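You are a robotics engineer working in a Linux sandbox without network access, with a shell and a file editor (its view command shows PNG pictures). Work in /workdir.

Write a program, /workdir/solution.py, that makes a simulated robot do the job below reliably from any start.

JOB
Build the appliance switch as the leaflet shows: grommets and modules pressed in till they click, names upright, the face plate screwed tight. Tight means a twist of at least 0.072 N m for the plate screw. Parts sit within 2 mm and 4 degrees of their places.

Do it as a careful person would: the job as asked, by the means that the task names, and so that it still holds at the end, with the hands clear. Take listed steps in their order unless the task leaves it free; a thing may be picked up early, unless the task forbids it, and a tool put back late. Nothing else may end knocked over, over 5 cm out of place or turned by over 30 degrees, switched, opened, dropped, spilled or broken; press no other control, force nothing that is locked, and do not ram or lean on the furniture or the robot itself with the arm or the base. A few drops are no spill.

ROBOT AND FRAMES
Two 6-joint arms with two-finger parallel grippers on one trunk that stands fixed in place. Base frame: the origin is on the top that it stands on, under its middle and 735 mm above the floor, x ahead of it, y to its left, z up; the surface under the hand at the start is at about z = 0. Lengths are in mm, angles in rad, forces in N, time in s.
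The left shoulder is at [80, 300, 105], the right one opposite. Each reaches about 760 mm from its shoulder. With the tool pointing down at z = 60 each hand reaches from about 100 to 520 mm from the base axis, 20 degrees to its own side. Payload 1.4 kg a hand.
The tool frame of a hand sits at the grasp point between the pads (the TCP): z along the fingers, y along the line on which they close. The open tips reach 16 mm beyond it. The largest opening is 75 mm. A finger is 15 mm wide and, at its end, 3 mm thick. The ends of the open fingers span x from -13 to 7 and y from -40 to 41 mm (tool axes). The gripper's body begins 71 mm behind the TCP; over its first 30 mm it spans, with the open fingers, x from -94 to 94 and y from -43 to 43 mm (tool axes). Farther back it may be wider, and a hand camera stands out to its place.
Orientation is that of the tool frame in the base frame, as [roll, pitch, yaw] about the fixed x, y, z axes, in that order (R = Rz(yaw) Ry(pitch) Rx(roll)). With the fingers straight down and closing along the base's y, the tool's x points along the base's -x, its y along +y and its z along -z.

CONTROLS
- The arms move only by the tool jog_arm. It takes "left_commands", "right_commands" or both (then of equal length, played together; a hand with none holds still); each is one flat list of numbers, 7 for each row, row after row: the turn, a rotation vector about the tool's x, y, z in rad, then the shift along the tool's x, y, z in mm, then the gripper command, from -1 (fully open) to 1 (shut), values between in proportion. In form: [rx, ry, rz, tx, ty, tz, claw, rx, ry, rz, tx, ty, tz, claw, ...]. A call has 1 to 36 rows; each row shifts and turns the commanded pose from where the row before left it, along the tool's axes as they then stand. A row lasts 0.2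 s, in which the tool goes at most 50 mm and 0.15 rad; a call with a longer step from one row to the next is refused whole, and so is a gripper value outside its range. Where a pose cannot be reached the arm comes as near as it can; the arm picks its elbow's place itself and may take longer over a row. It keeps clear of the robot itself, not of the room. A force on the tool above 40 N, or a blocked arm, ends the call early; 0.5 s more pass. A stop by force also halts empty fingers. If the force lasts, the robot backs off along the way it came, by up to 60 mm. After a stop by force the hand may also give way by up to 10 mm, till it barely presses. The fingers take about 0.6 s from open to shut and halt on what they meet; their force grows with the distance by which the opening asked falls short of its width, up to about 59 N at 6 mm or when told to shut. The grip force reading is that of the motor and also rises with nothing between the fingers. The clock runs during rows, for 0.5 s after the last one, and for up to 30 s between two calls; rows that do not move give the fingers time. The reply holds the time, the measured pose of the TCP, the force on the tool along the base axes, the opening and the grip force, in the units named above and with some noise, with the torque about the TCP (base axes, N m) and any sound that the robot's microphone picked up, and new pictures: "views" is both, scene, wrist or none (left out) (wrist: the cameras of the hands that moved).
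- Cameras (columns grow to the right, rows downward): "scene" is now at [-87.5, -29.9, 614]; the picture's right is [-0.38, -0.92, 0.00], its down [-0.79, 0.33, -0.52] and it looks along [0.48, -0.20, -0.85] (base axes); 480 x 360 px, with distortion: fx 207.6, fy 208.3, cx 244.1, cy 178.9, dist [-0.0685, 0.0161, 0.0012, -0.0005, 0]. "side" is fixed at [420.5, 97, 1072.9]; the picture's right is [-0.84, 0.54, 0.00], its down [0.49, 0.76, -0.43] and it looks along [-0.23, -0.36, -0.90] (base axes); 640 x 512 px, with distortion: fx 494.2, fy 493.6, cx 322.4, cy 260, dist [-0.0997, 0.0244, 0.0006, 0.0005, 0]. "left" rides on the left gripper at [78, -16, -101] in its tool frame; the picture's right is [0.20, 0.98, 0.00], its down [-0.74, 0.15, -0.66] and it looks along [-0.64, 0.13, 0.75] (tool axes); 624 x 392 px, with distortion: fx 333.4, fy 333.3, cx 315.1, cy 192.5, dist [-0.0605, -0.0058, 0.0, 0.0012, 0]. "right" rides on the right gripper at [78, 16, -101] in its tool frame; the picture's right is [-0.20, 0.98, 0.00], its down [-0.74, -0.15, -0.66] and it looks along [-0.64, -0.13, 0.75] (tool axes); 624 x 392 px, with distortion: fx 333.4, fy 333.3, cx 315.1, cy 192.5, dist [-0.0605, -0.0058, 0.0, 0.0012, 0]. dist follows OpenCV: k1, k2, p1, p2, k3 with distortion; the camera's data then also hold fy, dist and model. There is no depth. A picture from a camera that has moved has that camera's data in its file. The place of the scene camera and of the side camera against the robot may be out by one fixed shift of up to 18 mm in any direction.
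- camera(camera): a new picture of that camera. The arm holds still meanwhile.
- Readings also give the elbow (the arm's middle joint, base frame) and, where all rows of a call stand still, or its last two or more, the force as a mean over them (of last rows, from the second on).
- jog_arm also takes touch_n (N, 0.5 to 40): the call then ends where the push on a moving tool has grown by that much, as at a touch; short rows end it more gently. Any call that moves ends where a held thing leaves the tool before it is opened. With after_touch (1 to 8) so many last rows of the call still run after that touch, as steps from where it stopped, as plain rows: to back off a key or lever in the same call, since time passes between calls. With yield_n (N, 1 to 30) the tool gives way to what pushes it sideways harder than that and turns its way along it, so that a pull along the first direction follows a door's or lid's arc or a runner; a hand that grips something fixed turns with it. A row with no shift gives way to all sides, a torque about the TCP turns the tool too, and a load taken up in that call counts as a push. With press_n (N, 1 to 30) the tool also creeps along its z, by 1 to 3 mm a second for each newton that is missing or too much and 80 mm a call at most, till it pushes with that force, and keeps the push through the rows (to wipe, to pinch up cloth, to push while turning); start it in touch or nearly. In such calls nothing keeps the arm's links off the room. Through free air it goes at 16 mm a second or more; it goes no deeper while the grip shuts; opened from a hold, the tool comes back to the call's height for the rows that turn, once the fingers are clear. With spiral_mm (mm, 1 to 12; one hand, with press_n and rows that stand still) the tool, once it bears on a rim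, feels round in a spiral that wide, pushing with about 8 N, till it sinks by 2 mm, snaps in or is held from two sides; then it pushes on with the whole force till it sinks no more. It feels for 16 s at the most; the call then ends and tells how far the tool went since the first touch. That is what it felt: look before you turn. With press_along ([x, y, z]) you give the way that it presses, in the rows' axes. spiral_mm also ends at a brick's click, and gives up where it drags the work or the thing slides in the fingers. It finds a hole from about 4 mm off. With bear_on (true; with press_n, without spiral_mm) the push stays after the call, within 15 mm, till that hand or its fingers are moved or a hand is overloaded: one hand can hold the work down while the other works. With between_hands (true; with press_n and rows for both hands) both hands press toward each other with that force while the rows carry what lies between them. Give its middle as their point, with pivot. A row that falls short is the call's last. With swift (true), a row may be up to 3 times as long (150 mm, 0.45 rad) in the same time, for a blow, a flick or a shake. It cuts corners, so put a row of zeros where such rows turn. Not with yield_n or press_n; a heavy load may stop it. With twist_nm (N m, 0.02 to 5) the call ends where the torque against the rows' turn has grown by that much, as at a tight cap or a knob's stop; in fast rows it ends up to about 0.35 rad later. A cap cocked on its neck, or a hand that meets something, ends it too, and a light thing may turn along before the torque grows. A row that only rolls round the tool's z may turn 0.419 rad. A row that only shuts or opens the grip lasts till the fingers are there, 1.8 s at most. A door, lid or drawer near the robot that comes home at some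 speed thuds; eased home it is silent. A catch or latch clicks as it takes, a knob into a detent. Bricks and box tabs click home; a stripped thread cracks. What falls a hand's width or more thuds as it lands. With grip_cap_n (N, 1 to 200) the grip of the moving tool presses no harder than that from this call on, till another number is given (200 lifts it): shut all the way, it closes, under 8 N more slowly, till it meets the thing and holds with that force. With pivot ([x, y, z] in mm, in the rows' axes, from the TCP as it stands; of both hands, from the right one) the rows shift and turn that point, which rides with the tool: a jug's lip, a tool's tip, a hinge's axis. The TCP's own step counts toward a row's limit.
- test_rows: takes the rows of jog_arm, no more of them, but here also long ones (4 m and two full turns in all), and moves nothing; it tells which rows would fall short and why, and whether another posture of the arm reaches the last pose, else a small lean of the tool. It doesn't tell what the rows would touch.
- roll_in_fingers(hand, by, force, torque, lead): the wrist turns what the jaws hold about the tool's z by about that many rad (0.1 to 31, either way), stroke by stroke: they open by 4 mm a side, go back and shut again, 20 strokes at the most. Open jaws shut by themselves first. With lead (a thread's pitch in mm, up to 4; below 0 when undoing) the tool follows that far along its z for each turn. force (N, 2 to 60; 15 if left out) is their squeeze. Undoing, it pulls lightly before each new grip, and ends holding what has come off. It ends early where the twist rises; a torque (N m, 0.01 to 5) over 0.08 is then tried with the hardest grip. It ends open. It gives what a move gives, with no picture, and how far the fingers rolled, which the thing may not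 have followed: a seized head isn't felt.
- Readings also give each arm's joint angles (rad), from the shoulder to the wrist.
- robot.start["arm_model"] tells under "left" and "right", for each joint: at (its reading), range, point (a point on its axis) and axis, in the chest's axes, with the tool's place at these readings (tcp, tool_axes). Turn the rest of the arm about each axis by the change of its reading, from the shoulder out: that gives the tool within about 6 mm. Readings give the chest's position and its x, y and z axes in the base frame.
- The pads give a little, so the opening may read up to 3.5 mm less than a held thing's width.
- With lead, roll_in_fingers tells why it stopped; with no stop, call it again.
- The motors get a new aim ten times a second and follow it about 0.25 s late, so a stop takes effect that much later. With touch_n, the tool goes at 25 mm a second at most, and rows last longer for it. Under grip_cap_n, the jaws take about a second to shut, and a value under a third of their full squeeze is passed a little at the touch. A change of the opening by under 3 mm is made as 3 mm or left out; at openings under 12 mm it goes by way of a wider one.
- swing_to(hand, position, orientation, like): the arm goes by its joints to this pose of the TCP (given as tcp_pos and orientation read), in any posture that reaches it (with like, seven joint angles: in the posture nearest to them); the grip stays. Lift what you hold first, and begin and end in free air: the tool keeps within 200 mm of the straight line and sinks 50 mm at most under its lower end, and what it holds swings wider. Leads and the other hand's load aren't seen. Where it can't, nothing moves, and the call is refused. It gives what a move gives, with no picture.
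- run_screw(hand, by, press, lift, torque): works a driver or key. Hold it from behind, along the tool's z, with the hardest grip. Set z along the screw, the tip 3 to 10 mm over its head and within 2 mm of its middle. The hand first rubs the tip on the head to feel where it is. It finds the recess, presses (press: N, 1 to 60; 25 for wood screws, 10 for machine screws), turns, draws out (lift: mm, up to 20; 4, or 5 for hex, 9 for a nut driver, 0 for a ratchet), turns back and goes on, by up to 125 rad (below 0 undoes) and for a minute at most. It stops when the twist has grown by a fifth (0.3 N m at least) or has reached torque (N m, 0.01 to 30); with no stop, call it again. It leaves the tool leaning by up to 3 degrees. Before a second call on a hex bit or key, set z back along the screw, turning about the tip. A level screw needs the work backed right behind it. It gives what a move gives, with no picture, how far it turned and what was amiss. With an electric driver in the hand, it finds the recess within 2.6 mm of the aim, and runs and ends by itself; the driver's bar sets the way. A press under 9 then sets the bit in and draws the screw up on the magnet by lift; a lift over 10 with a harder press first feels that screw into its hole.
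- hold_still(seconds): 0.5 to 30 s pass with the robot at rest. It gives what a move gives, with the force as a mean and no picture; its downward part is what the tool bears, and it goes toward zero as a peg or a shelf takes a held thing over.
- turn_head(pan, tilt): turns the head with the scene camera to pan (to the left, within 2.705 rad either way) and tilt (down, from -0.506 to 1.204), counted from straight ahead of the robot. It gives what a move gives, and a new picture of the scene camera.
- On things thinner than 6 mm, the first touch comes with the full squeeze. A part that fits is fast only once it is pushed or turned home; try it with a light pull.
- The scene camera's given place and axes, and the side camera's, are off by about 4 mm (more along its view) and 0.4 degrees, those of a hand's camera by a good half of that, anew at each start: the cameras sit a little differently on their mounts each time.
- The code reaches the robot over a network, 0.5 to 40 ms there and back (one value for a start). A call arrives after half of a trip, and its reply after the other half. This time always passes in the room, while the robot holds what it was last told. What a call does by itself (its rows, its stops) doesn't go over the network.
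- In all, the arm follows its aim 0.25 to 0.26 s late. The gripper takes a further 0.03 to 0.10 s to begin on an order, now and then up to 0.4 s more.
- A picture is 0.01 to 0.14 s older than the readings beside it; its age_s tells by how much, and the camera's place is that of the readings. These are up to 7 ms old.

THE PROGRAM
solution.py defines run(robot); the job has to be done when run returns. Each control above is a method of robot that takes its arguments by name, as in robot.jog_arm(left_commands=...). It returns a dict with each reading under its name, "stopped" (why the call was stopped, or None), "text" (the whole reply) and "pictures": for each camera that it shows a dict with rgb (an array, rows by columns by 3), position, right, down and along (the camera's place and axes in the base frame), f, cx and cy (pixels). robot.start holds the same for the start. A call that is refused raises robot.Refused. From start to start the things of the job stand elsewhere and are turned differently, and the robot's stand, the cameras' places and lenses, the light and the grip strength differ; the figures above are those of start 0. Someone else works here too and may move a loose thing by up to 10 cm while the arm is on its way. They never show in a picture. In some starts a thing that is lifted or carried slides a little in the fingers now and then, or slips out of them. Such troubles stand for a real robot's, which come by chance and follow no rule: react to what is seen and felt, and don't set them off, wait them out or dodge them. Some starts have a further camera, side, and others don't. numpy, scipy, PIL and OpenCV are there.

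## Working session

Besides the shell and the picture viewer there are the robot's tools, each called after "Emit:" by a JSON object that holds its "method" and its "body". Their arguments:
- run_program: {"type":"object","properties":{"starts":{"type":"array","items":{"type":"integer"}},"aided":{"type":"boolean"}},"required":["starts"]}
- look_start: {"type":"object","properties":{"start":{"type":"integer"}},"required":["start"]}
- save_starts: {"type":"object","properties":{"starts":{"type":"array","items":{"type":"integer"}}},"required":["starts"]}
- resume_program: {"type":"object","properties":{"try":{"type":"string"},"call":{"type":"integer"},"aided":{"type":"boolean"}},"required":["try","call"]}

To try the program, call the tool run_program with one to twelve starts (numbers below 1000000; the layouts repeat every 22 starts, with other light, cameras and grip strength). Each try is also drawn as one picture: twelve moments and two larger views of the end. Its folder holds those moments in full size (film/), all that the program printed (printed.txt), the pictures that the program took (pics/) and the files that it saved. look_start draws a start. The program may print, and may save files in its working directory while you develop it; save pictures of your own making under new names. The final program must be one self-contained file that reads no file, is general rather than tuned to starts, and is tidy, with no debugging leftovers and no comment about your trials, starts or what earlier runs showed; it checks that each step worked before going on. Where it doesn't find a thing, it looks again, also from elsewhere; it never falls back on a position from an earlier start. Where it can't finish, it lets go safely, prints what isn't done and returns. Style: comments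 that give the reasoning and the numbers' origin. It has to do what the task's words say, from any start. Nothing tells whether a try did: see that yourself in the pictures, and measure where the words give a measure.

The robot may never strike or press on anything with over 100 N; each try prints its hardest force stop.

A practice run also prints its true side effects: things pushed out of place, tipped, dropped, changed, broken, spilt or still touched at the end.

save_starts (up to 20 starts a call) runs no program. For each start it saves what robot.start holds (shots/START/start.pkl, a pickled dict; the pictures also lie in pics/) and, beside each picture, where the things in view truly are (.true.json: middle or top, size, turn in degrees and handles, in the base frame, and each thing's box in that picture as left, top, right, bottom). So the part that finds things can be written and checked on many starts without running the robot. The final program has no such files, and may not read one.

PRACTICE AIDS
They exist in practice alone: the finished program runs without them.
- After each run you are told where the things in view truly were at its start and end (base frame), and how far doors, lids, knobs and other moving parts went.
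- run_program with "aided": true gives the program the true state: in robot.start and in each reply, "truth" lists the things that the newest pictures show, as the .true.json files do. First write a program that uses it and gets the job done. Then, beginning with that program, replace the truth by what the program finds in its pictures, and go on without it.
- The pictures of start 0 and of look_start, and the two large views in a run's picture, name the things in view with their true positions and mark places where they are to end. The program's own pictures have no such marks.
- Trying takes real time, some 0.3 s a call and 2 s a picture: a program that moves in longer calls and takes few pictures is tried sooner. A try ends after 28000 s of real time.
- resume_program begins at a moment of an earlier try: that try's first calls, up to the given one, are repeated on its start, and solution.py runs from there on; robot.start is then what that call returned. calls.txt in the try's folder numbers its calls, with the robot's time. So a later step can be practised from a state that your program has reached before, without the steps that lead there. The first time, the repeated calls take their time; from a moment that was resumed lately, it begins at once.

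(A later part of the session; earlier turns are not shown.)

```bash
cd /workdir; cat src/a_geometry.py src/b_arm.py
```

```text
"""Builds the appliance switch with the right arm, guided by that arm's hand camera."""
import itertools
from functools import partial

import cv2
import numpy as np
from scipy import ndimage, optimize
from scipy.spatial.transform import Rotation


class Failed(Exception):
    """A step that did not work; the message says what was seen or felt."""


# ---------------------------------------------------------------------------------------------
# Poses: 4 x 4 matrices, in mm and rad
# ---------------------------------------------------------------------------------------------

def turn(vector):
    return cv2.Rodrigues(np.asarray(vector, float))[0]


def pose(position=(0, 0, 0), rotation=None):
    T = np.eye(4)
    T[:3, 3] = position
    if rotation is not None:
        T[:3, :3] = rotation
    return T


def flat(x=0, y=0, z=0, yaw=0):
    return pose((x, y, z), turn([0, 0, yaw]))


def inverse(T):
    return pose(-T[:3, :3].T @ T[:3, 3], T[:3, :3].T)


def apply(T, points):
    return np.asarray(points, float) @ T[:3, :3].T + T[:3, 3]


def from_step(step):
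    """The pose for six numbers: a shift and a rotation vector."""
    return pose(step[:3], turn(step[3:]))


def to_step(T):
    return np.r_[T[:3, 3], Rotation.from_matrix(T[:3, :3]).as_rotvec()]


def gap(goal, now):
    """The shift and the turn, in base axes, that lead from one pose to another."""
    return np.r_[goal[:3, 3] - now[:3, 3], to_step(goal @ inverse(now))[3:]]


def moved(T, x=0, y=0, z=0):
    return pose((x, y, z)) @ T


def at_height(T, z):
    return moved(T, z=z - T[2, 3])


def yaw_of(T):
    return np.arctan2(T[1, 0], T[0, 0])


def tilt_of(T):
    return np.arccos(np.clip(T[2, 2], -1, 1))


def wrap(angle, period=2 * np.pi):
    return (angle + period / 2) % period - period / 2


def heading(angle):
    return np.array([np.cos(angle), np.sin(angle)])


def apart(A, B):
    """The distance of two poses, seen from above."""
    return np.linalg.norm(A[:2, 3] - B[:2, 3])


def hand_at(x, y, z, yaw, lean=0.0):
    """The tool pointing down, its camera looking along yaw; lean swings the tips that way."""
    return flat(x, y, z, yaw) @ pose(rotation=turn([0, np.pi - lean, 0]))


# ---------------------------------------------------------------------------------------------
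# The arm
# ---------------------------------------------------------------------------------------------

JOINTS = [0, 1, 3, 4, 5, 6]                                 # the third of the seven never moves
STIFFNESS = np.array([80, 80, 80, 10, 10, 10]) * 1e3        # N mm/rad: force read over lag read
FRICTION = np.array([5, 10, 11, 11, 7, 6]) * 1e-3           # rad by which a moving joint trails


def eased(rows):
    """Shares of a way, slow at both ends and nowhere faster than in so many even rows."""
    rows = int(np.ceil(rows * np.pi / 2)) + 1
    return (1 - np.cos(np.arange(1, rows + 1) * np.pi / rows)) / 2


class Chain:
    """The arm's kinematics, from robot.start["arm_model"]."""

    def __init__(self, start, side):
        model, chest = start["arm_model"][side], np.array(start["chest position"])
        self.rest = np.array(model["at"])[JOINTS]
        self.limits = np.array(model["range"])[JOINTS]
        self.points = np.array(model["point"])[JOINTS] + chest
        axes = np.array(model["axis"])[JOINTS]
        self.axes = axes / np.linalg.norm(axes, axis=1, keepdims=True)
        self.tool = pose(model["tcp"] + chest,
                         Rotation.from_matrix(np.transpose(model["tool_axes"])).as_matrix())

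    def forward(self, q):
        """The tool's pose and its Jacobian."""
        R, t, axes, points = np.eye(3), np.zeros(3), [], []
        for axis, point, angle in zip(self.axes, self.points, q - self.rest):
            axes.append(R @ axis)
            points.append(R @ point + t)
            R = R @ turn(axis * angle)
            t = points[-1] - R @ point
        T = pose(t, R) @ self.tool
        return T, np.vstack([np.cross(axes, T[:3, 3] - points).T, np.transpose(axes)])

    def solve(self, goal, q):
        """The joint angles near q that give this pose, or None."""
        for _ in range(40):
            T, J = self.forward(q)
            step = np.linalg.lstsq(J, gap(goal, T), rcond=None)[0]
            if abs(step).max() < 1e-5:
                return q
            q = q + step * min(1, 0.3 / abs(step).max())
        return None


class Arm:
    """Moves the hand to true poses in spite of joint offsets, sag and friction.

    A joint comes to rest short of its aim by sag + friction in the way it last went. The sag is
    tracked from move to move and both are added to the aim. Since rows are steps from the last
    commanded pose, that pose is kept here as well.
    """

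    def __init__(self, robot, side):
        self.robot, self.side = robot, side
        self.chain = Chain(robot.start, side)
        self.axis = self.chain.points[0, :2]        # where the arm's first joint stands
        self.offsets = np.zeros(6)                  # true joint angle minus reading
        self.sag = np.zeros(6)
        self.ring = 290                             # how far from its axis the hand swings freely
        self.claw = -1.0
        self.heard = ""
        self.read(robot.start)
        self.aim = self.q.copy()

    def read(self, reply):
        """Takes in a reply. Joint and pose readings are merged, each weighed by its noise."""
        self.reply = reply
        q = np.array(reply[self.side + "_joint angles"])[JOINTS]
        told = pose(reply[self.side + "_tcp_pos"],
                    Rotation.from_euler("xyz", reply[self.side + "_orientation"]).as_matrix())
        T, J = self.chain.forward(q)
        weight = 1 / np.array([0.15] * 3 + [1.5e-3] * 3)
        rows = np.vstack([J * weight[:, None], np.eye(6) / 0.7e-3])
        self.q = q + np.linalg.lstsq(rows, np.r_[gap(told, T) * weight, np.zeros(6)], rcond=None)[0]
        self.opening = reply[self.side + "_opening"]
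        self.heard += str(reply.get("heard", ""))

    @property
    def tool(self):
        return self.chain.forward(self.q + self.offsets)[0]

    def joints_for(self, goal, near=None, margin=0.02):
        """The readings at which the hand truly has this pose, or None if it is out of reach."""
        if near is None:
            # The posture at the start, swung toward the goal and rolled to its yaw.
            bearing = np.arctan2(*(goal[:2, 3] - self.axis)[::-1])
            near = np.r_[bearing, self.chain.rest[1:5], wrap(bearing - yaw_of(goal) + np.pi)]
        q = self.chain.solve(goal, near + self.offsets)
        if q is None:
            return None
        q = q - self.offsets
        low, high = self.chain.limits.T
        return q if ((q > low + margin) & (q < high - margin)).all() else None

    def leaned(self, goal):
        """The pose with the tips swung outward as far as the wrist's range makes necessary."""
        out = goal[:2, 3] - self.axis
        hinge = np.array([out[1], -out[0], 0]) / np.linalg.norm(out)
        for lean in np.arange(0, 0.9, 0.03):
            T = pose(goal[:3, 3], turn(lean * hinge) @ goal[:3, :3])
            if self.joints_for(T, margin=0.035) is not None:
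                return T
        raise Failed("a pose is out of reach")

    def play(self, rows, **options):
        """Plays rows, each a step of the tool as to_step() gives it."""
        numbers = [float(value) for step in rows for value in (*step[3:], *step[:3], self.claw)]
        self.read(self.robot.jog_arm(**{self.side + "_commands": numbers}, **options))
        if self.reply["stopped"] or any("out of reach" in key for key in self.reply):
            self.aim = self.q.copy()
            raise Failed(self.reply["stopped"] or "a pose was out of reach")

    def send(self, aims, **options):
        """Plays a list of joint aims, one to a row."""
        for first in range(0, len(aims), 36):
            some = aims[first:first + 36]
            poses = [self.chain.forward(aim)[0] for aim in [self.aim, *some]]
            self.aim = some[-1]
            self.play([to_step(inverse(a) @ b) for a, b in zip(poses, poses[1:])], **options)

    def anchor(self):
        """Makes the commanded pose known: swing_to is the one control that sets it outright."""
        self.aim = self.q + self.sag
        T = self.chain.forward(self.aim)[0]
        self.read(self.robot.swing_to(
            hand=self.side, position=T[:3, 3].tolist(),
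            orientation=Rotation.from_matrix(T[:3, :3]).as_euler("xyz").tolist(),
            like=self.reply[self.side + "_joint angles"]))

    def path(self, start, goal, pace, q):
        """Joint angles along a straight line, eased at both ends, at most pace mm to a row."""
        step = gap(goal, start)
        rows = max(np.linalg.norm(step[:3]) / pace, np.linalg.norm(step[3:]) / min(0.13, pace / 200))
        path = []
        for share in eased(rows):
            q = self.joints_for(pose(start[:3, 3] + share * step[:3],
                                     turn(share * step[3:]) @ start[:3, :3]), q)
            if q is None:
                raise Failed("a pose on the way is out of reach")
            path.append(q)
        return path

    def move(self, *goals, pace=40, learn=True, **options):
        """Goes through these poses along straight lines."""
        start, path = self.tool, [self.q]
        for goal in goals:
            path += self.path(start, goal, pace, path[-1])
            start = goal
        self.follow(path, learn, **options)

    def swing(self, start, end):
        """Joint angles straight from one posture to another, eased at both ends."""
        poses = [self.chain.forward(q)[0] for q in np.linspace(start, end, 11)]
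        steps = np.array([to_step(inverse(a) @ b) for a, b in zip(poses, poses[1:])])
        rows = 10 * max(np.linalg.norm(steps[:, :3], axis=1).max() / 40,
                        np.linalg.norm(steps[:, 3:], axis=1).max() / 0.13)
        return [start + share * (end - start) for share in eased(rows)]

    def way_out(self, T, height):
        """The poses that lead from T up to a height and in to where the arm can swing freely."""
        way = [T]
        if T[2, 3] < height - 3:
            way.append(self.leaned(at_height(T, height)))
        if self.reach(T) > self.ring + 1:
            way.append(self.leaned(self.drawn_in(way[-1], self.ring)))
        return way

    def reach(self, T):
        return np.linalg.norm(T[:2, 3] - self.axis)

    def drawn_in(self, T, reach):
        return moved(T, *((T[:2, 3] - self.axis) * min(0, reach / self.reach(T) - 1)))

    def travel(self, goal, height=105):
        """Goes to a pose over the top of what is on the table, the TCP at this height or more."""
        start, goal, path = self.tool, self.leaned(goal), [self.q]
        out, back = self.way_out(start, height), self.way_out(goal, height)[::-1]
        for a, b in zip(out, out[1:]):
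            path += self.path(a, b, 40, path[-1])
        path += self.swing(path[-1], self.joints_for(back[0]))
        for a, b in zip(back, back[1:]):
            path += self.path(a, b, 40, path[-1])
        self.follow(path)

    def follow(self, path, learn=True, **options):
        """Plays a path of joint angles. In touch with things, learn is to be off."""
        lag, aims, ways = self.aim - self.q - self.sag, [], np.zeros(6)
        for before, q in zip(path, path[1:]):
            # A joint that turns about first has to be led through its friction; one that hardly
            # moves keeps its lag, as breaking it loose would only scatter it.
            share = np.clip(abs(q - before) / 0.004, 0, 1)
            lag = lag + share * (np.sign(q - before) * FRICTION * 0.8 - lag)
            ways = ways + share * (np.sign(q - before) - ways)
            aims.append(q + self.sag + np.clip(lag, -1.5 * FRICTION, 1.5 * FRICTION))
        self.send(aims, **options)
        if learn:
            self.sag += 0.3 * abs(ways) * (self.aim - self.q - self.sag - ways * FRICTION)

    def shake(self, q, used=True):
        """Brings the joints in use to q by a dying shake, which frees them from their friction."""
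        aim = np.where(used, q + self.sag, self.aim)
        swing = FRICTION * [1, 1, -1, 1, 1, 1] * used       # the elbow against shoulder and wrist
        self.send([aim + swing * size * (-1) ** k for k, size in enumerate(np.linspace(2.8, 0.9, 10))]
                  + [aim])
        self.sag += 0.6 * (self.aim - self.q - self.sag) * used

    def jacobian(self, point):
        """For a point that rides with the tool."""
        T, J = self.chain.forward(self.q + self.offsets)
        J[:3] += np.cross(J[3:].T, T[:3, :3] @ point).T
        return J

    def settle(self, goal, point=(0, 0, 0), within=0.45, above=0.0, tries=7, afresh=True):
        """Brings a point of the tool to where the goal pose has it, within so many mm.

        With above, it stops that much higher, on the arc on which sink() then comes to the goal.
        """
        allowed = np.array([within, within, 2 * within, 0.015, 0.015, 0.008])
        target = self.joints_for(goal, self.q)
        if target is None:
            raise Failed("a pose is out of reach")
        if afresh:
            self.shake(target + np.eye(6)[1] * above / self.jacobian(point)[2, 1])
        for _ in range(tries):
            J = self.jacobian(point)
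            if above:
                J = J - np.outer(J[:, 1], J[2]) / J[2, 1]
            J = J / allowed[:, None]
            error = J @ (target - self.q)
            if abs(error).max() < 1:
                return True
            # Each joint that is shaken comes to rest some 1.5 mrad off: use those that leave least.
            options = []
            for used in map(np.array, itertools.product((False, True), repeat=6)):
                if used.any() and not (above and used[1]):
                    change = np.zeros(6)
                    change[used] = np.linalg.lstsq(J[:, used], error, rcond=None)[0]
                    left = np.sum((error - J @ change) ** 2) + np.sum((1.2e-3 * J[:, used]) ** 2)
                    options.append((left + 0.01 * used.sum() + np.sum((change / 0.03) ** 2), change, used))
            _, change, used = min(options, key=lambda option: option[0])
            self.shake(self.q + change, used)
        return False

    def sink(self, depth, point=(0, 0, 0)):
        """Lowers the hand by the shoulder alone. The other joints stay stuck, so the line is kept."""
        change = -depth / self.jacobian(point)[2, 1]
        aim = self.aim.copy()
        aim[1] = self.q[1] + self.sag[1] + change + np.sign(change) * FRICTION[1]
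        rows = 2 + int(abs(depth) / 3)
        self.send([self.aim + (aim - self.aim) * (k + 1) / rows for k in range(rows)])

    def level(self, height, within=0.8):
        """Brings the TCP to a height that it is near already."""
        for _ in range(4):
            if abs(self.tool[2, 3] - height) > within:
                self.sink(self.tool[2, 3] - height)

    def lag_for(self, force, point=(0, 0, 0)):
        """How far the aims must lie beyond the joints for this force at a point of the tool."""
        return self.jacobian(point)[:3].T @ force / STIFFNESS

    def ramp(self, aim, rows):
        self.send([self.aim + (aim - self.aim) * (k + 1) / rows for k in range(rows)])

    def ask(self, opening):
        """Sets the opening in mm for the rows to come; 0 is the hardest grip."""
        self.claw = float(np.clip(1 - opening / 37.5, -1, 1))

    def grip(self, opening):
        self.ask(opening)
        self.play([np.zeros(6)])
```

```bash
cd /workdir; cat src/c_vision.py src/d_shapes.py
```

```text
# ---------------------------------------------------------------------------------------------
# Seeing: shapes are lists of edge points, laid over a picture and fitted to its edges
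# ---------------------------------------------------------------------------------------------

class Shape:
    """Points on a thing's edges with the edges' directions, and the blocks that may hide them."""

    def __init__(self, *parts):
        self.points, self.along, self.facing = (np.zeros((0, 3)) for _ in range(3))
        self.blocks = []                            # (pose, half size)
        for shape, T in parts:
            self.add(apply(T, shape.points), shape.along @ T[:3, :3].T, shape.facing @ T[:3, :3].T)
            self.blocks += [(T @ B, half) for B, half in shape.blocks]

    def add(self, points, along, facing=(0, 0, 0)):
        self.points = np.vstack([self.points, points])
        self.along = np.vstack([self.along, np.broadcast_to(along, points.shape)])
        self.facing = np.vstack([self.facing, np.broadcast_to(facing, points.shape)])

    def line(self, a, b, count, trim=1.5, facing=(0, 0, 0)):
        """The ends are left out: corners are rounded and blurred."""
        a, b = np.array(a, float), np.array(b, float)
        length = np.linalg.norm(b - a)
        way, piece = (b - a) / length, (length - 2 * trim) / count
        self.add(a + np.outer(trim + (np.arange(count) + 0.5) * piece, way), way * piece, facing)

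    def rectangle(self, x, y, z, half_x, half_y, spacing):
        corners = [(x + a * half_x, y + b * half_y, z) for a, b in ((-1, -1), (1, -1), (1, 1), (-1, 1))]
        for a, b, half in zip(corners, corners[1:] + corners[:1], (half_x, half_y) * 2):
            self.line(a, b, max(2, round(2 * half / spacing)))

    def circle(self, x, y, z, radius, count, front_only=False):
        angle = np.arange(count) * 2 * np.pi / count
        out = np.c_[np.cos(angle), np.sin(angle), np.zeros(count)]
        self.add(np.array([x, y, z]) + radius * out, np.cross([0, 0, 0.3 * radius], out), out * front_only)

    def block(self, xs, ys, zs):
        spans = np.array([xs, ys, zs], float)
        self.blocks.append((pose(spans.mean(1)), abs(spans[:, 1] - spans[:, 0]) / 2))

    def hides(self, points, eye):
        """Which points lie behind a block. Blocks are taken 0.15 mm smaller to spare their edges."""
        hidden = np.zeros(len(points), bool)
        for B, half in self.blocks:
            back = inverse(B)
            start = apply(back, points)
            ray = apply(back, eye) - start + 1e-9
            a, b = (0.15 - half - start) / ray, (half - 0.15 - start) / ray
            hidden |= np.maximum(np.minimum(a, b).max(1), 0) < np.minimum(np.maximum(a, b).min(1), 1)
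        return hidden

    def seen_from(self, eye):
        return ~self.hides(self.points, eye) & (((eye - self.points) * self.facing).sum(1) >= 0)


class View:
    """A picture, the camera's pose, and what stands in front of the things."""

    def __init__(self, picture, camera):
        self.image = picture["rgb"].astype(np.float32) / 255
        self.focal = np.array([picture["f"], picture.get("fy", picture["f"])])
        self.centre = np.array([picture["cx"], picture["cy"]])
        self.lens = np.array(picture.get("dist", np.zeros(5)), float)
        self.camera = camera
        self.free = np.ones(self.image.shape[:2], np.uint8)

    def pixels(self, points):
        """Where points given in the camera's frame show (OpenCV's lens model)."""
        xy = points[..., :2] / np.maximum(points[..., 2:], 1.0)
        x, y = xy[..., :1], xy[..., 1:]
        r2 = np.minimum(x * x + y * y, 2.5)         # the model folds back far outside the picture
        k1, k2, p1, p2, k3 = self.lens
        skew = np.concatenate([2 * p1 * x * y + p2 * (r2 + 2 * x * x),
                               p1 * (r2 + 2 * y * y) + 2 * p2 * x * y], -1)
        return (xy * (1 + r2 * (k1 + r2 * (k2 + r2 * k3))) + skew) * self.focal + self.centre

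    def project(self, points):
        return self.pixels(apply(inverse(self.camera), points))

    def cover(self, points, margin=3):
        """Marks the outline of these points, grown by margin pixels, as not to be used."""
        hull = cv2.convexHull(np.clip(self.project(points), -3000, 3000).round().astype(np.int32))
        cv2.fillConvexPoly(self.free, hull, 0)
        cv2.polylines(self.free, [hull], True, 0, 2 * margin)

    def is_free(self, pixels, border=3):
        u, v = np.moveaxis(np.clip(pixels, -1, 9999).round().astype(int), -1, 0)
        rows, columns = self.free.shape
        inside = (u >= border) & (u < columns - border) & (v >= border) & (v < rows - border)
        return inside & (self.free[v * inside, u * inside] > 0)

    def sample(self, pixels):
        grid = pixels.reshape(len(pixels), -1, 2).astype(np.float32)
        values = cv2.remap(self.image, grid, None, cv2.INTER_CUBIC, borderMode=cv2.BORDER_REPLICATE)
        return values.reshape(*pixels.shape[:-1], 3)

    def colours(self, points):
        """The colours at those of the points that show."""
        pixels = self.project(points)
        return self.sample(pixels)[self.is_free(pixels)]

    def visible(self, shape, T, front=None):
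        """The numbers of the shape's points that show, with the shape at T."""
        eye, points = self.camera[:3, 3], apply(T, shape.points)
        shown = self.is_free(self.project(points)) & shape.seen_from(apply(inverse(T), eye))
        if front is not None:
            shown &= ~front.hides(points, eye)
        return np.nonzero(shown)[0]

    def edges(self, points, along, reach):
        """For each edge point: the normal, the nearest clear edge within reach pixels along that
        normal, and that edge's contrast."""
        pixels = self.project(points)
        tangent = self.project(points + along / 2) - self.project(points - along / 2)
        normal = tangent[:, ::-1] * [1, -1] / (np.linalg.norm(tangent, axis=1, keepdims=True) + 1e-9)
        steps = np.arange(-reach - 1.5, reach + 1.51, 0.5)
        profile = self.sample(pixels[:, None, None] + normal[:, None, None] * steps[:, None, None]
                              + tangent[:, None, None] * np.linspace(-0.4, 0.4, 5)[:, None]).mean(2)
        slope = np.linalg.norm(profile[:, 2:] - profile[:, :-2], axis=2)
        peak = (slope[:, 1:-1] > slope[:, :-2]) & (slope[:, 1:-1] >= slope[:, 2:])
        contrast = peak * slope[:, 1:-1] / (np.linalg.norm(profile[:, 2:-2], axis=2) + 0.1)
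        steps = steps[2:-2]
        best = (np.minimum(contrast, 0.2) * np.exp(-0.5 * (steps / (0.6 * reach)) ** 2)).argmax(1)
        each = np.arange(len(points))
        a, b, c = (slope[each, best + k] for k in range(3))
        shift = steps[best] + 0.25 * (a - c) / np.minimum(a - 2 * b + c, -1e-6)   # parabola's top
        return normal, pixels + normal * np.clip(shift, -reach, reach)[:, None], contrast[each, best]


class Fit:
    """A shape fitted to a view's edges, starting from a guess.

    spread holds the guess's standard deviations (three shifts, three turns, the shape's axes).
    The result: pose; known, the inverse covariance that the edges alone give; shown, the share of
    the shape's edge points that are in view; match, the share of those that lie on an edge.
    """

    def __init__(self, view, shape, guess, spread, reaches=(6, 4, 3, 2), front=None):
        self.pose, self.known, self.match = guess, np.zeros((6, 6)), 0.0
        prior = np.diag(1 / np.square(spread))
        nudges = np.array([0.01] * 3 + [1e-4] * 3)
        for reach in reaches:
            shown = view.visible(shape, self.pose, front)
            eye = apply(inverse(self.pose), view.camera[:3, 3])
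            self.shown = len(shown) / max(1, shape.seen_from(eye).sum())
            if len(shown) < 6:
                self.match = 0.0
                return
            points = shape.points[shown]
            normal, found, contrast = view.edges(apply(self.pose, points),
                                                 shape.along[shown] @ self.pose[:3, :3].T, reach)

            def misses(T):
                return ((view.project(apply(T, points)) - found) * normal).sum(1)

            for _ in range(3):
                miss = misses(self.pose)
                J = np.transpose([misses(self.pose @ from_step(step)) - miss
                                  for step in np.diag(nudges)]) / nudges
                # An edge is good to about 0.4 px; faint and far-off ones count for less.
                weight = np.clip((contrast - 0.015) / 0.08, 0, 1) / (1 + (miss / (0.2 * reach)) ** 2) / 0.4 ** 2
                self.known = J.T @ (J * weight[:, None])
                pull = J.T @ (weight * miss) + prior @ to_step(inverse(guess) @ self.pose)
                self.pose = self.pose @ from_step(-np.linalg.solve(self.known + prior, pull))
            self.match = np.mean((abs(misses(self.pose)) < 0.9) & (contrast > 0.025))


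def search(view, shape, around, radius, yaws, cell=1.5, count=1, least=0.15):
    """Tries the shape at all places within radius of a pose and turned by all yaws about the
    vertical. Gives the best places' (score, pose), where 1 is an edge under every point.

    The picture is redrawn as seen from above for each height at which the shape has level edges.
    Edge directions are kept as complex numbers of twice their angle, so that dark-to-light and
    light-to-dark agree and crossing edges count against a place.
    """
    shape = Shape((shape, pose(rotation=around[:3, :3])))
    level = abs(shape.along[:, 2]) < 0.3 * np.linalg.norm(shape.along, axis=1)
    points, along = shape.points[level], shape.along[level]
    heights = np.round(points[:, 2] / cell) * cell
    rim, half = int(np.linalg.norm(points[:, :2], axis=1).max() / cell) + 1, int(radius / cell)
    steps, size = np.arange(-half - rim, half + rim + 1) * cell, 2 * half + 1
    fields = {}
    for height in set(heights):
        grid = np.stack(np.broadcast_arrays(steps[:, None], steps, height), -1) + around[:3, 3]
        pixels = view.project(grid)
        top = cv2.GaussianBlur(np.sqrt(np.maximum(view.sample(pixels), 0)), (0, 0), 0.7)
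        slope = (cv2.Sobel(top, -1, 0, 1) + 1j * cv2.Sobel(top, -1, 1, 0)).astype(np.complex64)
        field = (slope ** 2).sum(2) / ((abs(slope) ** 2).sum(2) + 0.15 ** 2) * view.is_free(pixels)
        fields[height] = ndimage.gaussian_filter(field, 0.6)
    eye = view.camera[:3, 3] - around[:3, 3]
    scores = np.zeros((len(yaws), size, size), np.float32)
    for score, yaw in zip(scores, yaws):
        seen = shape.seen_from(apply(flat(yaw=-yaw), eye))[level]
        cells = np.round(apply(flat(yaw=yaw), points[seen])[:, :2] / cell).astype(int) + rim
        phases = -np.exp(-2j * (np.arctan2(along[seen, 1], along[seen, 0]) + yaw)) / seen.sum()
        for (i, j), height, phase in zip(cells, heights[seen], phases.astype(np.complex64)):
            score += (fields[height][i:i + size, j:j + size] * phase).real
    best = scores.max(0)
    peaks = np.argwhere((best == ndimage.maximum_filter(best, int(16 / cell) | 1)) & (best > least))
    found = []
    for i, j in sorted(peaks, key=lambda peak: -best[tuple(peak)])[:count]:
        turned = around @ pose(rotation=turn(around[2, :3] * yaws[scores[:, i, j].argmax()]))
        found.append((best[i, j], moved(turned, (i - half) * cell, (j - half) * cell)))
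    return found


# ---------------------------------------------------------------------------------------------
# The things. Sizes are measured from close pictures. Each frame lies in the middle of the thing's
# underside, with x toward the leaflet's top; the box's lies on the table under it.
# ---------------------------------------------------------------------------------------------

FLOOR, LEDGE, RIM = 22.0, 48.0, 60.0        # heights in the box
THICK = 8.0                                 # of yokes and plate
RAILS = 18.0                                # the height at which they are laid out
ROWS = (32.0, -32.0)                        # x of the top and the bottom row
WINDOWS = (40.5, 13.5, -13.5, -40.5)        # y of a row's places, left to right
HOLES = ((12.0, 28.0), (12.0, -28.0))       # for the grommets
POSTS = (60.3, -60.3)                       # y of the screws' posts and of the pins
BEZEL = (17.0, 28.6)                        # a module's white part, over its foot
FLANGE = (7.0, 16.0)                        # a grommet's wide part, over its foot
TIPS = 15.5                                 # the fingertips' reach beyond the TCP


def box_shape():
    box = Shape()
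    box.rectangle(0, 0, 2, 114.9, 114.9, 10)                    # mat
    box.rectangle(0, 0, 20, 100, 100, 8)                        # board
    box.line((88, -100, 20), (88, 100, 20), 24)                 # red stripe
    for height, half in ((20, 69.65), (59.6, 69.65), (59.6, 67.3)):
        box.rectangle(0, 0, height, half, half, 8)              # walls
    box.block((-100, 100), (-100, 100), (2, 20))
    for side, (x, y), post in zip((1, -1), HOLES, POSTS):
        box.circle(x, y, FLOOR, 10, 20)
        box.circle(0, post, RIM, 5.1, 12)
        box.line((-67.3, 54.6 * side, 47.8), (67.3, 54.6 * side, 47.8), 18)
        wall = (67.3 * side, 69.65 * side)
        box.block((-69.65, 69.65), wall, (20, 59.6))
        box.block(wall, (-69.65, 69.65), (20, 59.6))
        box.block((-67.3, 67.3), (54.6 * side, 67.3 * side), (45.8, 47.8))
    return box


def frame_shape(half_x, half_y, windows, window_half, hole):
    """A flat part with windows in a line and a hole at each end."""
    frame = Shape()
    for height in (0.3, THICK - 0.3):                           # the edges are slightly rounded
        frame.rectangle(0, 0, height, half_x, half_y, 8)
        for x, y in windows:
            frame.rectangle(x, y, height, *window_half, 7)
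    for y in POSTS:
        frame.circle(0, y, THICK - 0.3, hole, 8)
    for axis, half in enumerate((half_x, half_y)):
        middles = sorted({window[axis] for window in windows})
        ends = [-half] + [m + s * window_half[axis] for m in middles for s in (-1, 1)] + [half]
        for bar in zip(ends[::2], ends[1::2]):
            spans = [(-half_x, half_x), (-half_y, half_y), (0.3, THICK - 0.3)]
            spans[axis] = bar
            frame.block(*spans)
    return frame


def module_shape():
    module, (low, high) = Shape(), BEZEL
    for height in BEZEL:
        module.rectangle(0, 0, height, 19.05, 12.3, 6)
    module.rectangle(0, 0, 0, 17.1, 10.85, 6)
    for a, b in itertools.product((-1, 1), repeat=2):
        module.line((17.1 * a, 10.85 * b, 0), (17.1 * a, 10.85 * b, low), 3)
    # The rocker lies flat at first and then rises toward the name. On the side that faces the
    # camera its outline is where it meets the bezel, on the other side it is its upper edge.
    crest = [(-14, high + 1.5), (-3.5, high + 1.5), (6.2, high + 4.9)]
    for side in (-1, 1):
        module.line((-14, 9.1 * side, high), (6.2, 9.1 * side, high), 4, facing=(0, side, 0))
        for (x0, z0), (x1, z1) in zip(crest, crest[1:]):
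            module.line((x0, 9.1 * side, z0), (x1, 9.1 * side, z1), 2, 1, facing=(0, -side, 0))
    for (x, z), side in ((crest[0], -1), (crest[2], 1)):
        module.line((x, -9.1, high), (x, 9.1, high), 3, facing=(side, 0, 0))
        module.line((x, -9.1, z), (x, 9.1, z), 3, facing=(-side, 0, 0))
    module.block((-19.05, 19.05), (-12.3, 12.3), BEZEL)
    module.block((-17.1, 17.1), (-10.85, 10.85), (0, low))
    module.block((0, 6.2), (-9.1, 9.1), (high, high + 3.5))
    return module


def grommet_shape():
    grommet, (low, high) = Shape(), FLANGE
    grommet.circle(0, 0, high, 6.85, 12)                        # bore
    grommet.circle(0, 0, high, 11.1, 24)                        # top, chamfered
    grommet.circle(0, 0, 13.8, 13, 24)
    grommet.circle(0, 0, low, 13, 24, front_only=True)
    grommet.circle(0, 0, 0, 9.5, 16, front_only=True)           # stem
    for k, (radius, top) in itertools.product(range(4), ((11.7, high), (13, 13.8))):
        half = np.array([radius / np.sqrt(2)] * 2 + [(top - low) / 2])
        grommet.blocks.append((flat(0, 0, (top + low) / 2, k * np.pi / 8), half))
    return grommet


def cuboid_shape(half_x, half_y, height):
    cuboid = Shape()
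    for z in (0.2, height - 0.2):
        cuboid.rectangle(0, 0, z, half_x, half_y, 6)
    for x, y in itertools.product((-half_x, half_x), (-half_y, half_y)):
        cuboid.line((x, y, 0), (x, y, height), round(height / 10))
    cuboid.block((-half_x, half_x), (-half_y, half_y), (0, height))
    return cuboid


def finger_edges(opening, eye):
    """The fingers' outlines in the tool's frame. The inner one shows only from beside it."""
    fingers = Shape()
    for side in (-1, 1):
        tip, nail, knee, root, far_tip, far_root = (np.array([
            (5.02, 0.05, 14.59), (5.9, 2.7, 14.68), (6.21, 7.55, -13.25), (6.38, 25.51, -56.35),
            (-7.86, -0.18, 11.97), (-49.33, 2.12, -36.19)]) + [0, opening / 2, 0]) * [1, side, 1]
        fingers.line(tip, nail, 1, 0.5)
        fingers.line(nail, knee, 6)
        fingers.line(knee, root, 8, 3)
        if side * (tip[1] - eye[1]) > 8:
            fingers.line(tip, far_tip, 2)
            fingers.line(far_tip, far_root, 10, 3)
    return fingers


def hand_hulls(opening):
    """Convex pieces that enclose the fingers and their carriage, in the tool's frame."""
    hulls = [list(itertools.product((-90, -5), (-62, 62), (-75, -60)))]
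    # Cuts through a finger: its far side (x), its thickness (y) and where the cut lies (z).
    cuts = ((-7, 2.9, TIPS), (-30, 7.6, -13.3), (-70, 25.5, -56.4), (-70, 25.5, -71))
    for side, pair in itertools.product((-1, 1), zip(cuts, cuts[1:])):
        hulls.append([(x, side * (opening / 2 + y), z) for far, thick, z in pair
                      for x in (6.3, far) for y in (0, thick)])
    return hulls


def hand_points(opening):
    """Points on the fingers and on the gripper's body with its camera, in the tool's frame."""
    body = list(itertools.product((-94, 105), (-58, 58), (-140, -71)))
    return np.vstack([np.linspace(a, b, 10) for hull in hand_hulls(opening)[1:] + [body]
                      for a, b in itertools.combinations(hull, 2)])


BOX = box_shape()
YOKE = frame_shape(24, 65.5, [(0, y) for y in WINDOWS], (17.4, 11.4), 2.4)
PLATE = frame_shape(73, 73, [(x, 0) for x in ROWS], (19.8, 53.5), 2.7)
MODULE = module_shape()
GROMMET = grommet_shape()
BLOCK = cuboid_shape(15, 35, 20)            # the screws stand in it
STAND = cuboid_shape(35, 35, 70)            # the driver stands in it
```

```bash
cd /workdir; cat src/e_eye.py src/f_table.py
```

```text
# ---------------------------------------------------------------------------------------------
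# The hand camera, and the calibration of camera and joints against the box
# ---------------------------------------------------------------------------------------------

# The camera's place on the tool, and its right, down and forward axes, from the robot's data.
MOUNT = pose((78, 16, -101), Rotation.from_matrix(np.transpose(
    [(-0.20, 0.98, 0.00), (-0.74, -0.15, -0.66), (-0.64, -0.13, 0.75)])).as_matrix())


class Eye:
    """Takes pictures and knows where they truly were taken from.

    The hand's true pose differs from the reading mainly by a fixed offset in each joint. These
    offsets, the camera's seat and the box's place are solved together from pictures of the
    fingers (which give the seat) and of the box (which stands level on the table).
    """

    def __init__(self, arm):
        self.arm, self.mount, self.box = arm, MOUNT, None
        self.sightings = []         # (joint readings or None, fitted pose in the camera, weights)

    def picture(self):
        reply = self.arm.robot.camera(camera=self.arm.side)
        return reply["pictures"][self.arm.side]

    def look(self):
        view = View(self.picture(), self.arm.tool @ self.mount)
        view.q = self.arm.q
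        for hull in hand_hulls(self.arm.opening):
            view.cover(apply(self.arm.tool, hull))
        return view

    def note(self, view, fit, q, floor):
        """Keeps a fit for the calibration; floor is what no fit can beat (play in the joints)."""
        covariance = np.linalg.inv(fit.known + 1e-6 * np.eye(6))
        seen = inverse(view.camera) @ fit.pose
        lever = np.array([to_step(inverse(seen) @ from_step(step) @ seen) for step in np.diag(floor)])
        weights = np.linalg.cholesky(np.linalg.inv(covariance + lever.T @ lever)).T
        self.sightings.append((q, seen, weights))

    def calibrate(self):
        arm = self.arm
        self.note_fingers()
        arm.ask(0)                                  # shut fingers hide least
        self.seek_box()
        # From three sides and at several heights and leans, so that every joint takes new angles.
        for place in ((-140, 30, 145, -0.3), (-40, -40, 140, -1.5), (40, 0, 125, -1.6), (0, 40, 140, 1.5),
                      (-70, 60, 125, 1.2), (-100, -60, 200, 0.2, 0.2), (0, -20, 110, -1.57)):
            arm.travel(self.box @ hand_at(*place))
            view = self.look()
            fit = Fit(view, BOX, self.box, [5] * 3 + [0.03] * 3, (12, 8, 6, 4, 3, 2))
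            if fit.match > 0.6:
                self.note_box(view, fit)
        if len(self.sightings) < 6:
            raise Failed("the box does not show well enough to calibrate by")

    def seek_box(self):
        """Looks for the box from one place after another, first straight ahead of the arm."""
        for bearing, reach in itertools.product((0, -0.4, 0.4, -0.8, 0.8), (270, 190)):
            self.arm.travel(hand_at(*(self.arm.axis + reach * heading(bearing)), 150, bearing), 130)
            view = self.look()
            fit = find_box(view, flat(*(self.arm.axis + (reach + 10) * heading(bearing))))
            if fit:
                return self.note_box(view, fit)
        raise Failed("the box is not to be found")

    def note_fingers(self):
        view = View(self.picture(), self.mount)
        fit = Fit(view, finger_edges(self.arm.opening, self.mount[:3, 3]), np.eye(4),
                  [2.5] * 3 + [0.005] * 3, (10, 8, 6, 4, 3, 2))
        if fit.match > 0.6:
            self.note(view, fit, None, [0.1] * 3 + [1e-3] * 3)
            self.solve()

    def note_box(self, view, fit):
        self.box = fit.pose if self.box is None else self.box
        self.note(view, fit, view.q, [0.4] * 3 + [2.5e-3] * 3)
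        self.solve()

    def solve(self):
        box = np.eye(4) if self.box is None else self.box
        # Joints are out by up to some degrees, the camera's seat by 2 mm and a third of a degree.
        spread = np.array([0.002] + [0.03] * 5 + [2.5] * 3 + [0.006] * 3)

        def misses(x):
            mount, out = MOUNT @ from_step(x[6:12]), [x[:12] / spread]
            for q, seen, weights in self.sightings:
                thing = np.eye(4) if q is None else (
                    inverse(self.arm.chain.forward(q + x[:6])[0]) @ flat(x[12], x[13], 0, x[14]))
                out.append(weights @ to_step(inverse(seen) @ inverse(mount) @ thing))
            return np.concatenate(out)

        x = np.r_[self.arm.offsets, to_step(inverse(MOUNT) @ self.mount), box[:2, 3], yaw_of(box)]
        x = optimize.least_squares(misses, x, x_scale=np.r_[spread, 5, 5, 0.02],
                                   loss="soft_l1", f_scale=2.0, max_nfev=15).x
        self.arm.offsets, self.mount = x[:6], MOUNT @ from_step(x[6:12])
        if self.box is not None:
            self.box = flat(x[12], x[13], 0, x[14])


def find_box(view, around):
    """Finds the box with a camera that may still be tilted by some degrees from its reading."""
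    camera, fits = view.camera, []
    for pitch, roll in itertools.product(np.radians([-4, 0, 4]), repeat=2):
        view.camera = pose(camera[:3, 3], turn([roll, pitch, 0]) @ camera[:3, :3])
        for _, T in search(view, BOX, around, 130, np.radians(np.arange(-45, 45, 3)), cell=4, least=0):
            # The box is nearly square; its top is the side with the red stripe.
            T = max((T @ flat(yaw=k * np.pi / 2) for k in range(4)), key=lambda T: redness(view, T))
            fit = Fit(view, BOX, T, [20] * 3 + [0.1] * 3, (14, 10, 8, 6, 4, 3, 2))
            fit.pose = camera @ inverse(view.camera) @ fit.pose
            fits.append(fit)
    view.camera = camera
    fits = [fit for fit in fits if fit.match > 0.55 and fit.shown > 0.4 and redness(view, fit.pose) > 0.5]
    return max(fits, key=lambda fit: fit.match, default=None)


def redness(view, box):
    """The share of the stripe's places in view that are red."""
    points = np.array([(94, y, 20) for y in range(-96, 97, 4)], float)
    points = points[~BOX.hides(points, apply(inverse(box), view.camera[:3, 3]))]
    colours = view.colours(apply(box, points)) if len(points) else np.zeros((0, 3))
    red = colours[:, 0] - colours[:, 1] > 2 * abs(colours[:, 1] - colours[:, 2]) + 0.06
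    return red.sum() / max(len(colours), 4)


# ---------------------------------------------------------------------------------------------
# What lies where
# ---------------------------------------------------------------------------------------------

ROUND = 12          # the turns of a round thing: it is gripped from one of so many sides
SURE = 0.74         # true fits have over 0.78 of their points on edges, false ones up to 0.72
LEAFLET = 155       # how far behind the box's middle the leaflet stands, at the least


class Kind:
    """A kind of loose thing.

    turns tells in how many ways about z it looks alike, lies at which heights it may lie. A part
    is gripped across its x, where it is width wide, with the fingertips tips over its underside.
    """

    def __init__(self, name, shape, size, turns, lies=(0.0,), width=None, tips=None, clicks=False):
        self.name, self.shape, self.size, self.turns, self.lies = name, shape, np.array(size), turns, lies
        self.width, self.tips, self.clicks = width, tips, clicks
        # Places and turns are searched in steps that move the outline by about a cell.
        radius = np.hypot(*self.size[:2]) / 2
        self.cell = 1.5 if radius < 20 else 2.0 if radius < 50 else 3.0
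        self.yaws = np.arange(0, 2 * np.pi / turns, 2.2 * self.cell / radius) if turns < ROUND else [0.0]

    def fit(self, view, T, front=None):
        """Fits the shape, taking it to lie about as it does at T."""
        return Fit(view, self.shape, T, [4, 4, 1.5, 0.01, 0.01, 0.15 if self.turns < ROUND else 0.01],
                   (6, 4, 3, 2), front)


GROMMETS = Kind("grommet", GROMMET, (26, 26, 16), ROUND, width=26, tips=9.0, clicks=True)
YOKES = Kind("yoke", YOKE, (48, 131, THICK), 2, (RAILS, 0.0), width=48, tips=-3.5)
MODULES = Kind("module", MODULE, (38.1, 24.6, 33.5), 1, width=38.1, tips=21.0, clicks=True)
PLATES = Kind("face plate", PLATE, (146, 146, THICK), 2, (RAILS, 0.0), width=24.4, tips=-1.5)
SCREWS = Kind("screw", None, (9, 9, 20), ROUND, width=9, tips=13.5)
BLOCKS = Kind("screw block", BLOCK, (30, 70, 20), 2)
STANDS = Kind("driver's stand", STAND, (70, 70, 70), 4)
SMALL, FLAT, WOODEN = (GROMMETS, MODULES), (YOKES, PLATES), (BLOCKS, STANDS)

# The rockers' colours as shares of the bezel's white, in the leaflet's order.
COLOURS = {"oven": (0.66, 0.19, 0.17), "hob": (0.87, 0.45, 0.18), "hood": (0.52, 0.53, 0.54),
           "tap": (0.88, 0.74, 0.24), "fridge": (0.22, 0.33, 0.58), "freezer": (0.17, 0.17, 0.17),
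           "dishes": (0.26, 0.47, 0.3), "wine": (0.39, 0.27, 0.52)}

# Where the hand goes to look (x, y, z, yaw in the box's frame). From the first places all that is
# laid out to the right shows twice, clear of the fingers; from the next, the rack to the left.
RIGHT_VIEWS = ((0, -160, 110, -1.5), (-20, -200, 140, -1.5), (-60, -240, 110, -0.3), (-80, -260, 110, -1.2),
               (-100, -260, 140, -1.8), (-220, -200, 110, 0), (-80, -100, 110, -1.8))
LEFT_VIEWS = ((-165, 170, 130, 1.57), (-80, 170, 130, 1.57), (-20, 160, 130, 1.3))
OTHER_VIEWS = ((0, -70, 130, -0.6), (-130, -130, 130, -0.9), (-200, -280, 130, -1.6), (-140, -20, 130, -1.7),
               (-140, 20, 130, 1.7), (0, 70, 130, 0.6), (-120, 250, 130, 1.0), (-220, 200, 130, 1.6))


def rocker_colour(view, T):
    """The rocker's colour as a share of the bezel's white, or None where they don't show.

    Gloss only ever lightens a colour, so the darker of the rocker's two faces is taken.
    """
    high = BEZEL[1]
    faces = [view.colours(apply(T, [(x + dx, y, high + z) for dx in (-1.5, 1.5) for y in (-5, 0, 5)]))
             for x, z in ((-9, 1.5), (1, 3))]
    bezel = view.colours(apply(T, [(x, y, high) for x in (-16.5, 17) for y in range(-9, 10, 3)]))
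    if min(map(len, [*faces, bezel])) < 4:
        return None
    return min((np.median(face, 0) for face in faces), key=np.sum) / np.percentile(bezel, 75, axis=0)


def unlike(colour, name):
    """How far a colour is from that of this module with some gloss on it."""
    true = np.array(COLOURS[name])
    return min(np.linalg.norm(true + gloss * (1 - true) - colour) + 0.25 * abs(gloss)
               for gloss in np.arange(-0.2, 0.7, 0.05))


class Thing:
    def __init__(self, kind, T):
        self.kind, self.pose = kind, T
        self.distance, self.match, self.colours = np.inf, 0.0, []

    def block(self):
        return self.pose @ pose((0, 0, self.kind.size[2] / 2)), self.kind.size / 2

    def note(self, view, fit):
        """Takes in a sighting; the nearest one gives the pose."""
        distance = np.linalg.norm(view.camera[:3, 3] - fit.pose[:3, 3])
        if distance < self.distance + 30:
            self.pose, self.distance = flat(*fit.pose[:3, 3], yaw_of(fit.pose)), distance
        self.match = max(self.match, fit.match)
        colour = rocker_colour(view, fit.pose) if self.kind is MODULES else None
        if colour is not None:
            self.colours.append(colour)

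    def colour(self):
        return min(self.colours, key=np.sum)


class Table:
    """The loose things as the hand camera last saw them."""

    def __init__(self, eye):
        self.eye, self.arm, self.things = eye, eye.arm, []
        self.names = list(COLOURS)                  # of the modules that are not in yet

    def all(self, kind):
        return [thing for thing in self.things if thing.kind is kind]

    def forget(self, thing):
        self.things = [other for other in self.things if other is not thing]

    def scan(self, view, kinds):
        """Enters the things of these kinds that show in the near part of a view."""
        ahead = apply(view.camera, (0, -30, 250))
        for kind in kinds:
            for height in kind.lies:
                count = 3 if kind.size.max() > 50 else 10
                for _, T in search(view, kind.shape, flat(*ahead[:2], height), 190, kind.yaws, kind.cell, count):
                    self.enter(view, kind, T)

    def enter(self, view, kind, T):
        """Enters a thing if it does lie at about T."""
        fit = kind.fit(view, T)
        if kind is MODULES and fit.match > 0.5:
            # The outline is the same either way round, but the rocker is darker than the name.
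            def merit(fit):
                colour = rocker_colour(view, fit.pose)
                return fit.match - (0.5 if colour is None else colour.min())
            fit = max(fit, kind.fit(view, fit.pose @ flat(yaw=np.pi)), key=merit)
        x, y, _ = apply(inverse(self.eye.box), fit.pose[:3, 3])
        drawn = x > LEAFLET + (40 if y < -280 else 0)           # in the leaflet's pictures
        if max(abs(x), abs(y)) < 95 or drawn or self.arm.reach(fit.pose) > (600 if kind is STANDS else 540):
            return
        # Plain blocks have few edges, which floor boards and furniture can mimic.
        if fit.match < SURE + 0.08 * (kind in WOODEN) or fit.shown < 0.6:
            return
        new = Thing(kind, fit.pose)
        new.note(view, fit)
        if kind is MODULES and not (new.colours and min(unlike(new.colour(), n) for n in COLOURS) < 0.25):
            return
        for thing in self.things:
            distance = apart(thing.pose, fit.pose)
            if thing.kind is kind and distance < 12:
                return thing.note(view, fit)
            if distance < (kind.size[:2].min() + thing.kind.size[:2].min()) / 2 - 4:
                # Two things cannot be in one place: the better fit stays.
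                if thing.match > fit.match + 0.03:
                    return
                self.forget(thing)
        self.things.append(new)

    def confirm(self, thing, view, radius):
        """Takes a thing's pose afresh from a close view. If it is gone, it is forgotten."""
        kind = thing.kind
        guesses = [thing.pose] + [T for _, T in search(view, kind.shape, thing.pose, radius, [0.0], kind.cell)]
        fit = max((kind.fit(view, T) for T in guesses), key=lambda fit: fit.match)
        if fit.match < SURE - 0.06 or fit.shown < 0.25:
            self.forget(thing)
            self.scan(view, [kind])
            raise Failed(f"the {kind.name} is not where it was seen")
        thing.distance = np.inf
        thing.note(view, fit)

    def look_from(self, place, kinds):
        """Looks from a place, or from nearer the arm's axis if the driver is or may be in the way."""
        arm, T = self.arm, self.eye.box @ hand_at(*place)
        if not self.all(STANDS) or clearance(apply(T, hand_points(0)), self.obstacles()) < 15:
            T = arm.drawn_in(T, arm.ring)
        arm.ask(0)                                  # shut fingers hide least
        arm.travel(T)
        self.scan(self.eye.look(), kinds)
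        if self.all(STANDS):
            # The hand's corners lie 115 mm from the TCP, the driver's 30 mm from its middle.
            arm.ring = min(340, *(arm.reach(stand.pose) - 150 for stand in self.all(STANDS)))

    def survey(self):
        for place in RIGHT_VIEWS:
            self.look_from(place, SMALL + WOODEN)
        for place in LEFT_VIEWS:
            self.look_from(place, FLAT)

    def choose(self, kind, name):
        """The thing to take, or None. Names are given out to all modules at once, by colour."""
        things = self.all(kind)
        if kind is MODULES and things:
            costs = np.array([[unlike(thing.colour(), other) for thing in things] for other in self.names])
            for row, column in zip(*optimize.linear_sum_assignment(np.minimum(costs, 0.25))):
                if self.names[row] == name and costs[row, column] < 0.25:
                    return things[column]
            return None
        best = max((thing.match for thing in things), default=0)
        return min((thing for thing in things if thing.match > best - 0.12), default=None,
                   key=lambda thing: apart(thing.pose, self.eye.box))

    def find(self, kind, name=None):
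        """Gives a thing, looking for it from one place after another if it is not known."""
        usual = LEFT_VIEWS if kind in FLAT else RIGHT_VIEWS
        others = [place for place in OTHER_VIEWS + RIGHT_VIEWS + LEFT_VIEWS if place not in usual]
        for place in (*usual, *others):
            # Grey is told from black with gloss on it only once both have been seen.
            doubtful = name in ("hood", "freezer") and len(self.all(kind)) < len(self.names) and place in usual
            if self.choose(kind, name) and not doubtful:
                break
            self.look_from(place, [kind])
        thing = self.choose(kind, name)
        if thing is None:
            raise Failed(f"no {kind.name} is to be found")
        return thing

    def obstacles(self):
        """Blocks that the hand has to keep off, besides the box."""
        blocks = [thing.block() for thing in self.things]
        blocks += [(stand.pose @ pose((0, 0, 150)), np.array([23, 23, 80])) for stand in self.all(STANDS)]
        # The leaflet stands behind box and screw block, and leans back by 25 degrees or more.
        foot = max([LEAFLET - 8] + [apply(inverse(self.eye.box), block.pose[:3, 3])[0] + 25
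                                    for block in self.all(BLOCKS)])
        leaflet = self.eye.box @ pose((foot, 0, 0), turn([0, np.radians(25), 0])) @ pose((50, -20, 170))
        return blocks + [(leaflet, np.array([50, 240, 170])), (pose((0, 0, -50)), np.array([2e3, 2e3, 50]))]


def clearance(points, blocks):
    """The least distance of the points from the blocks; below 0 where they are inside."""
    least = np.inf
    for B, half in blocks:
        beyond = abs(apply(inverse(B), points)) - half
        least = min(least, (np.linalg.norm(np.maximum(beyond, 0), axis=1) + np.minimum(beyond.max(1), 0)).min())
    return least
```

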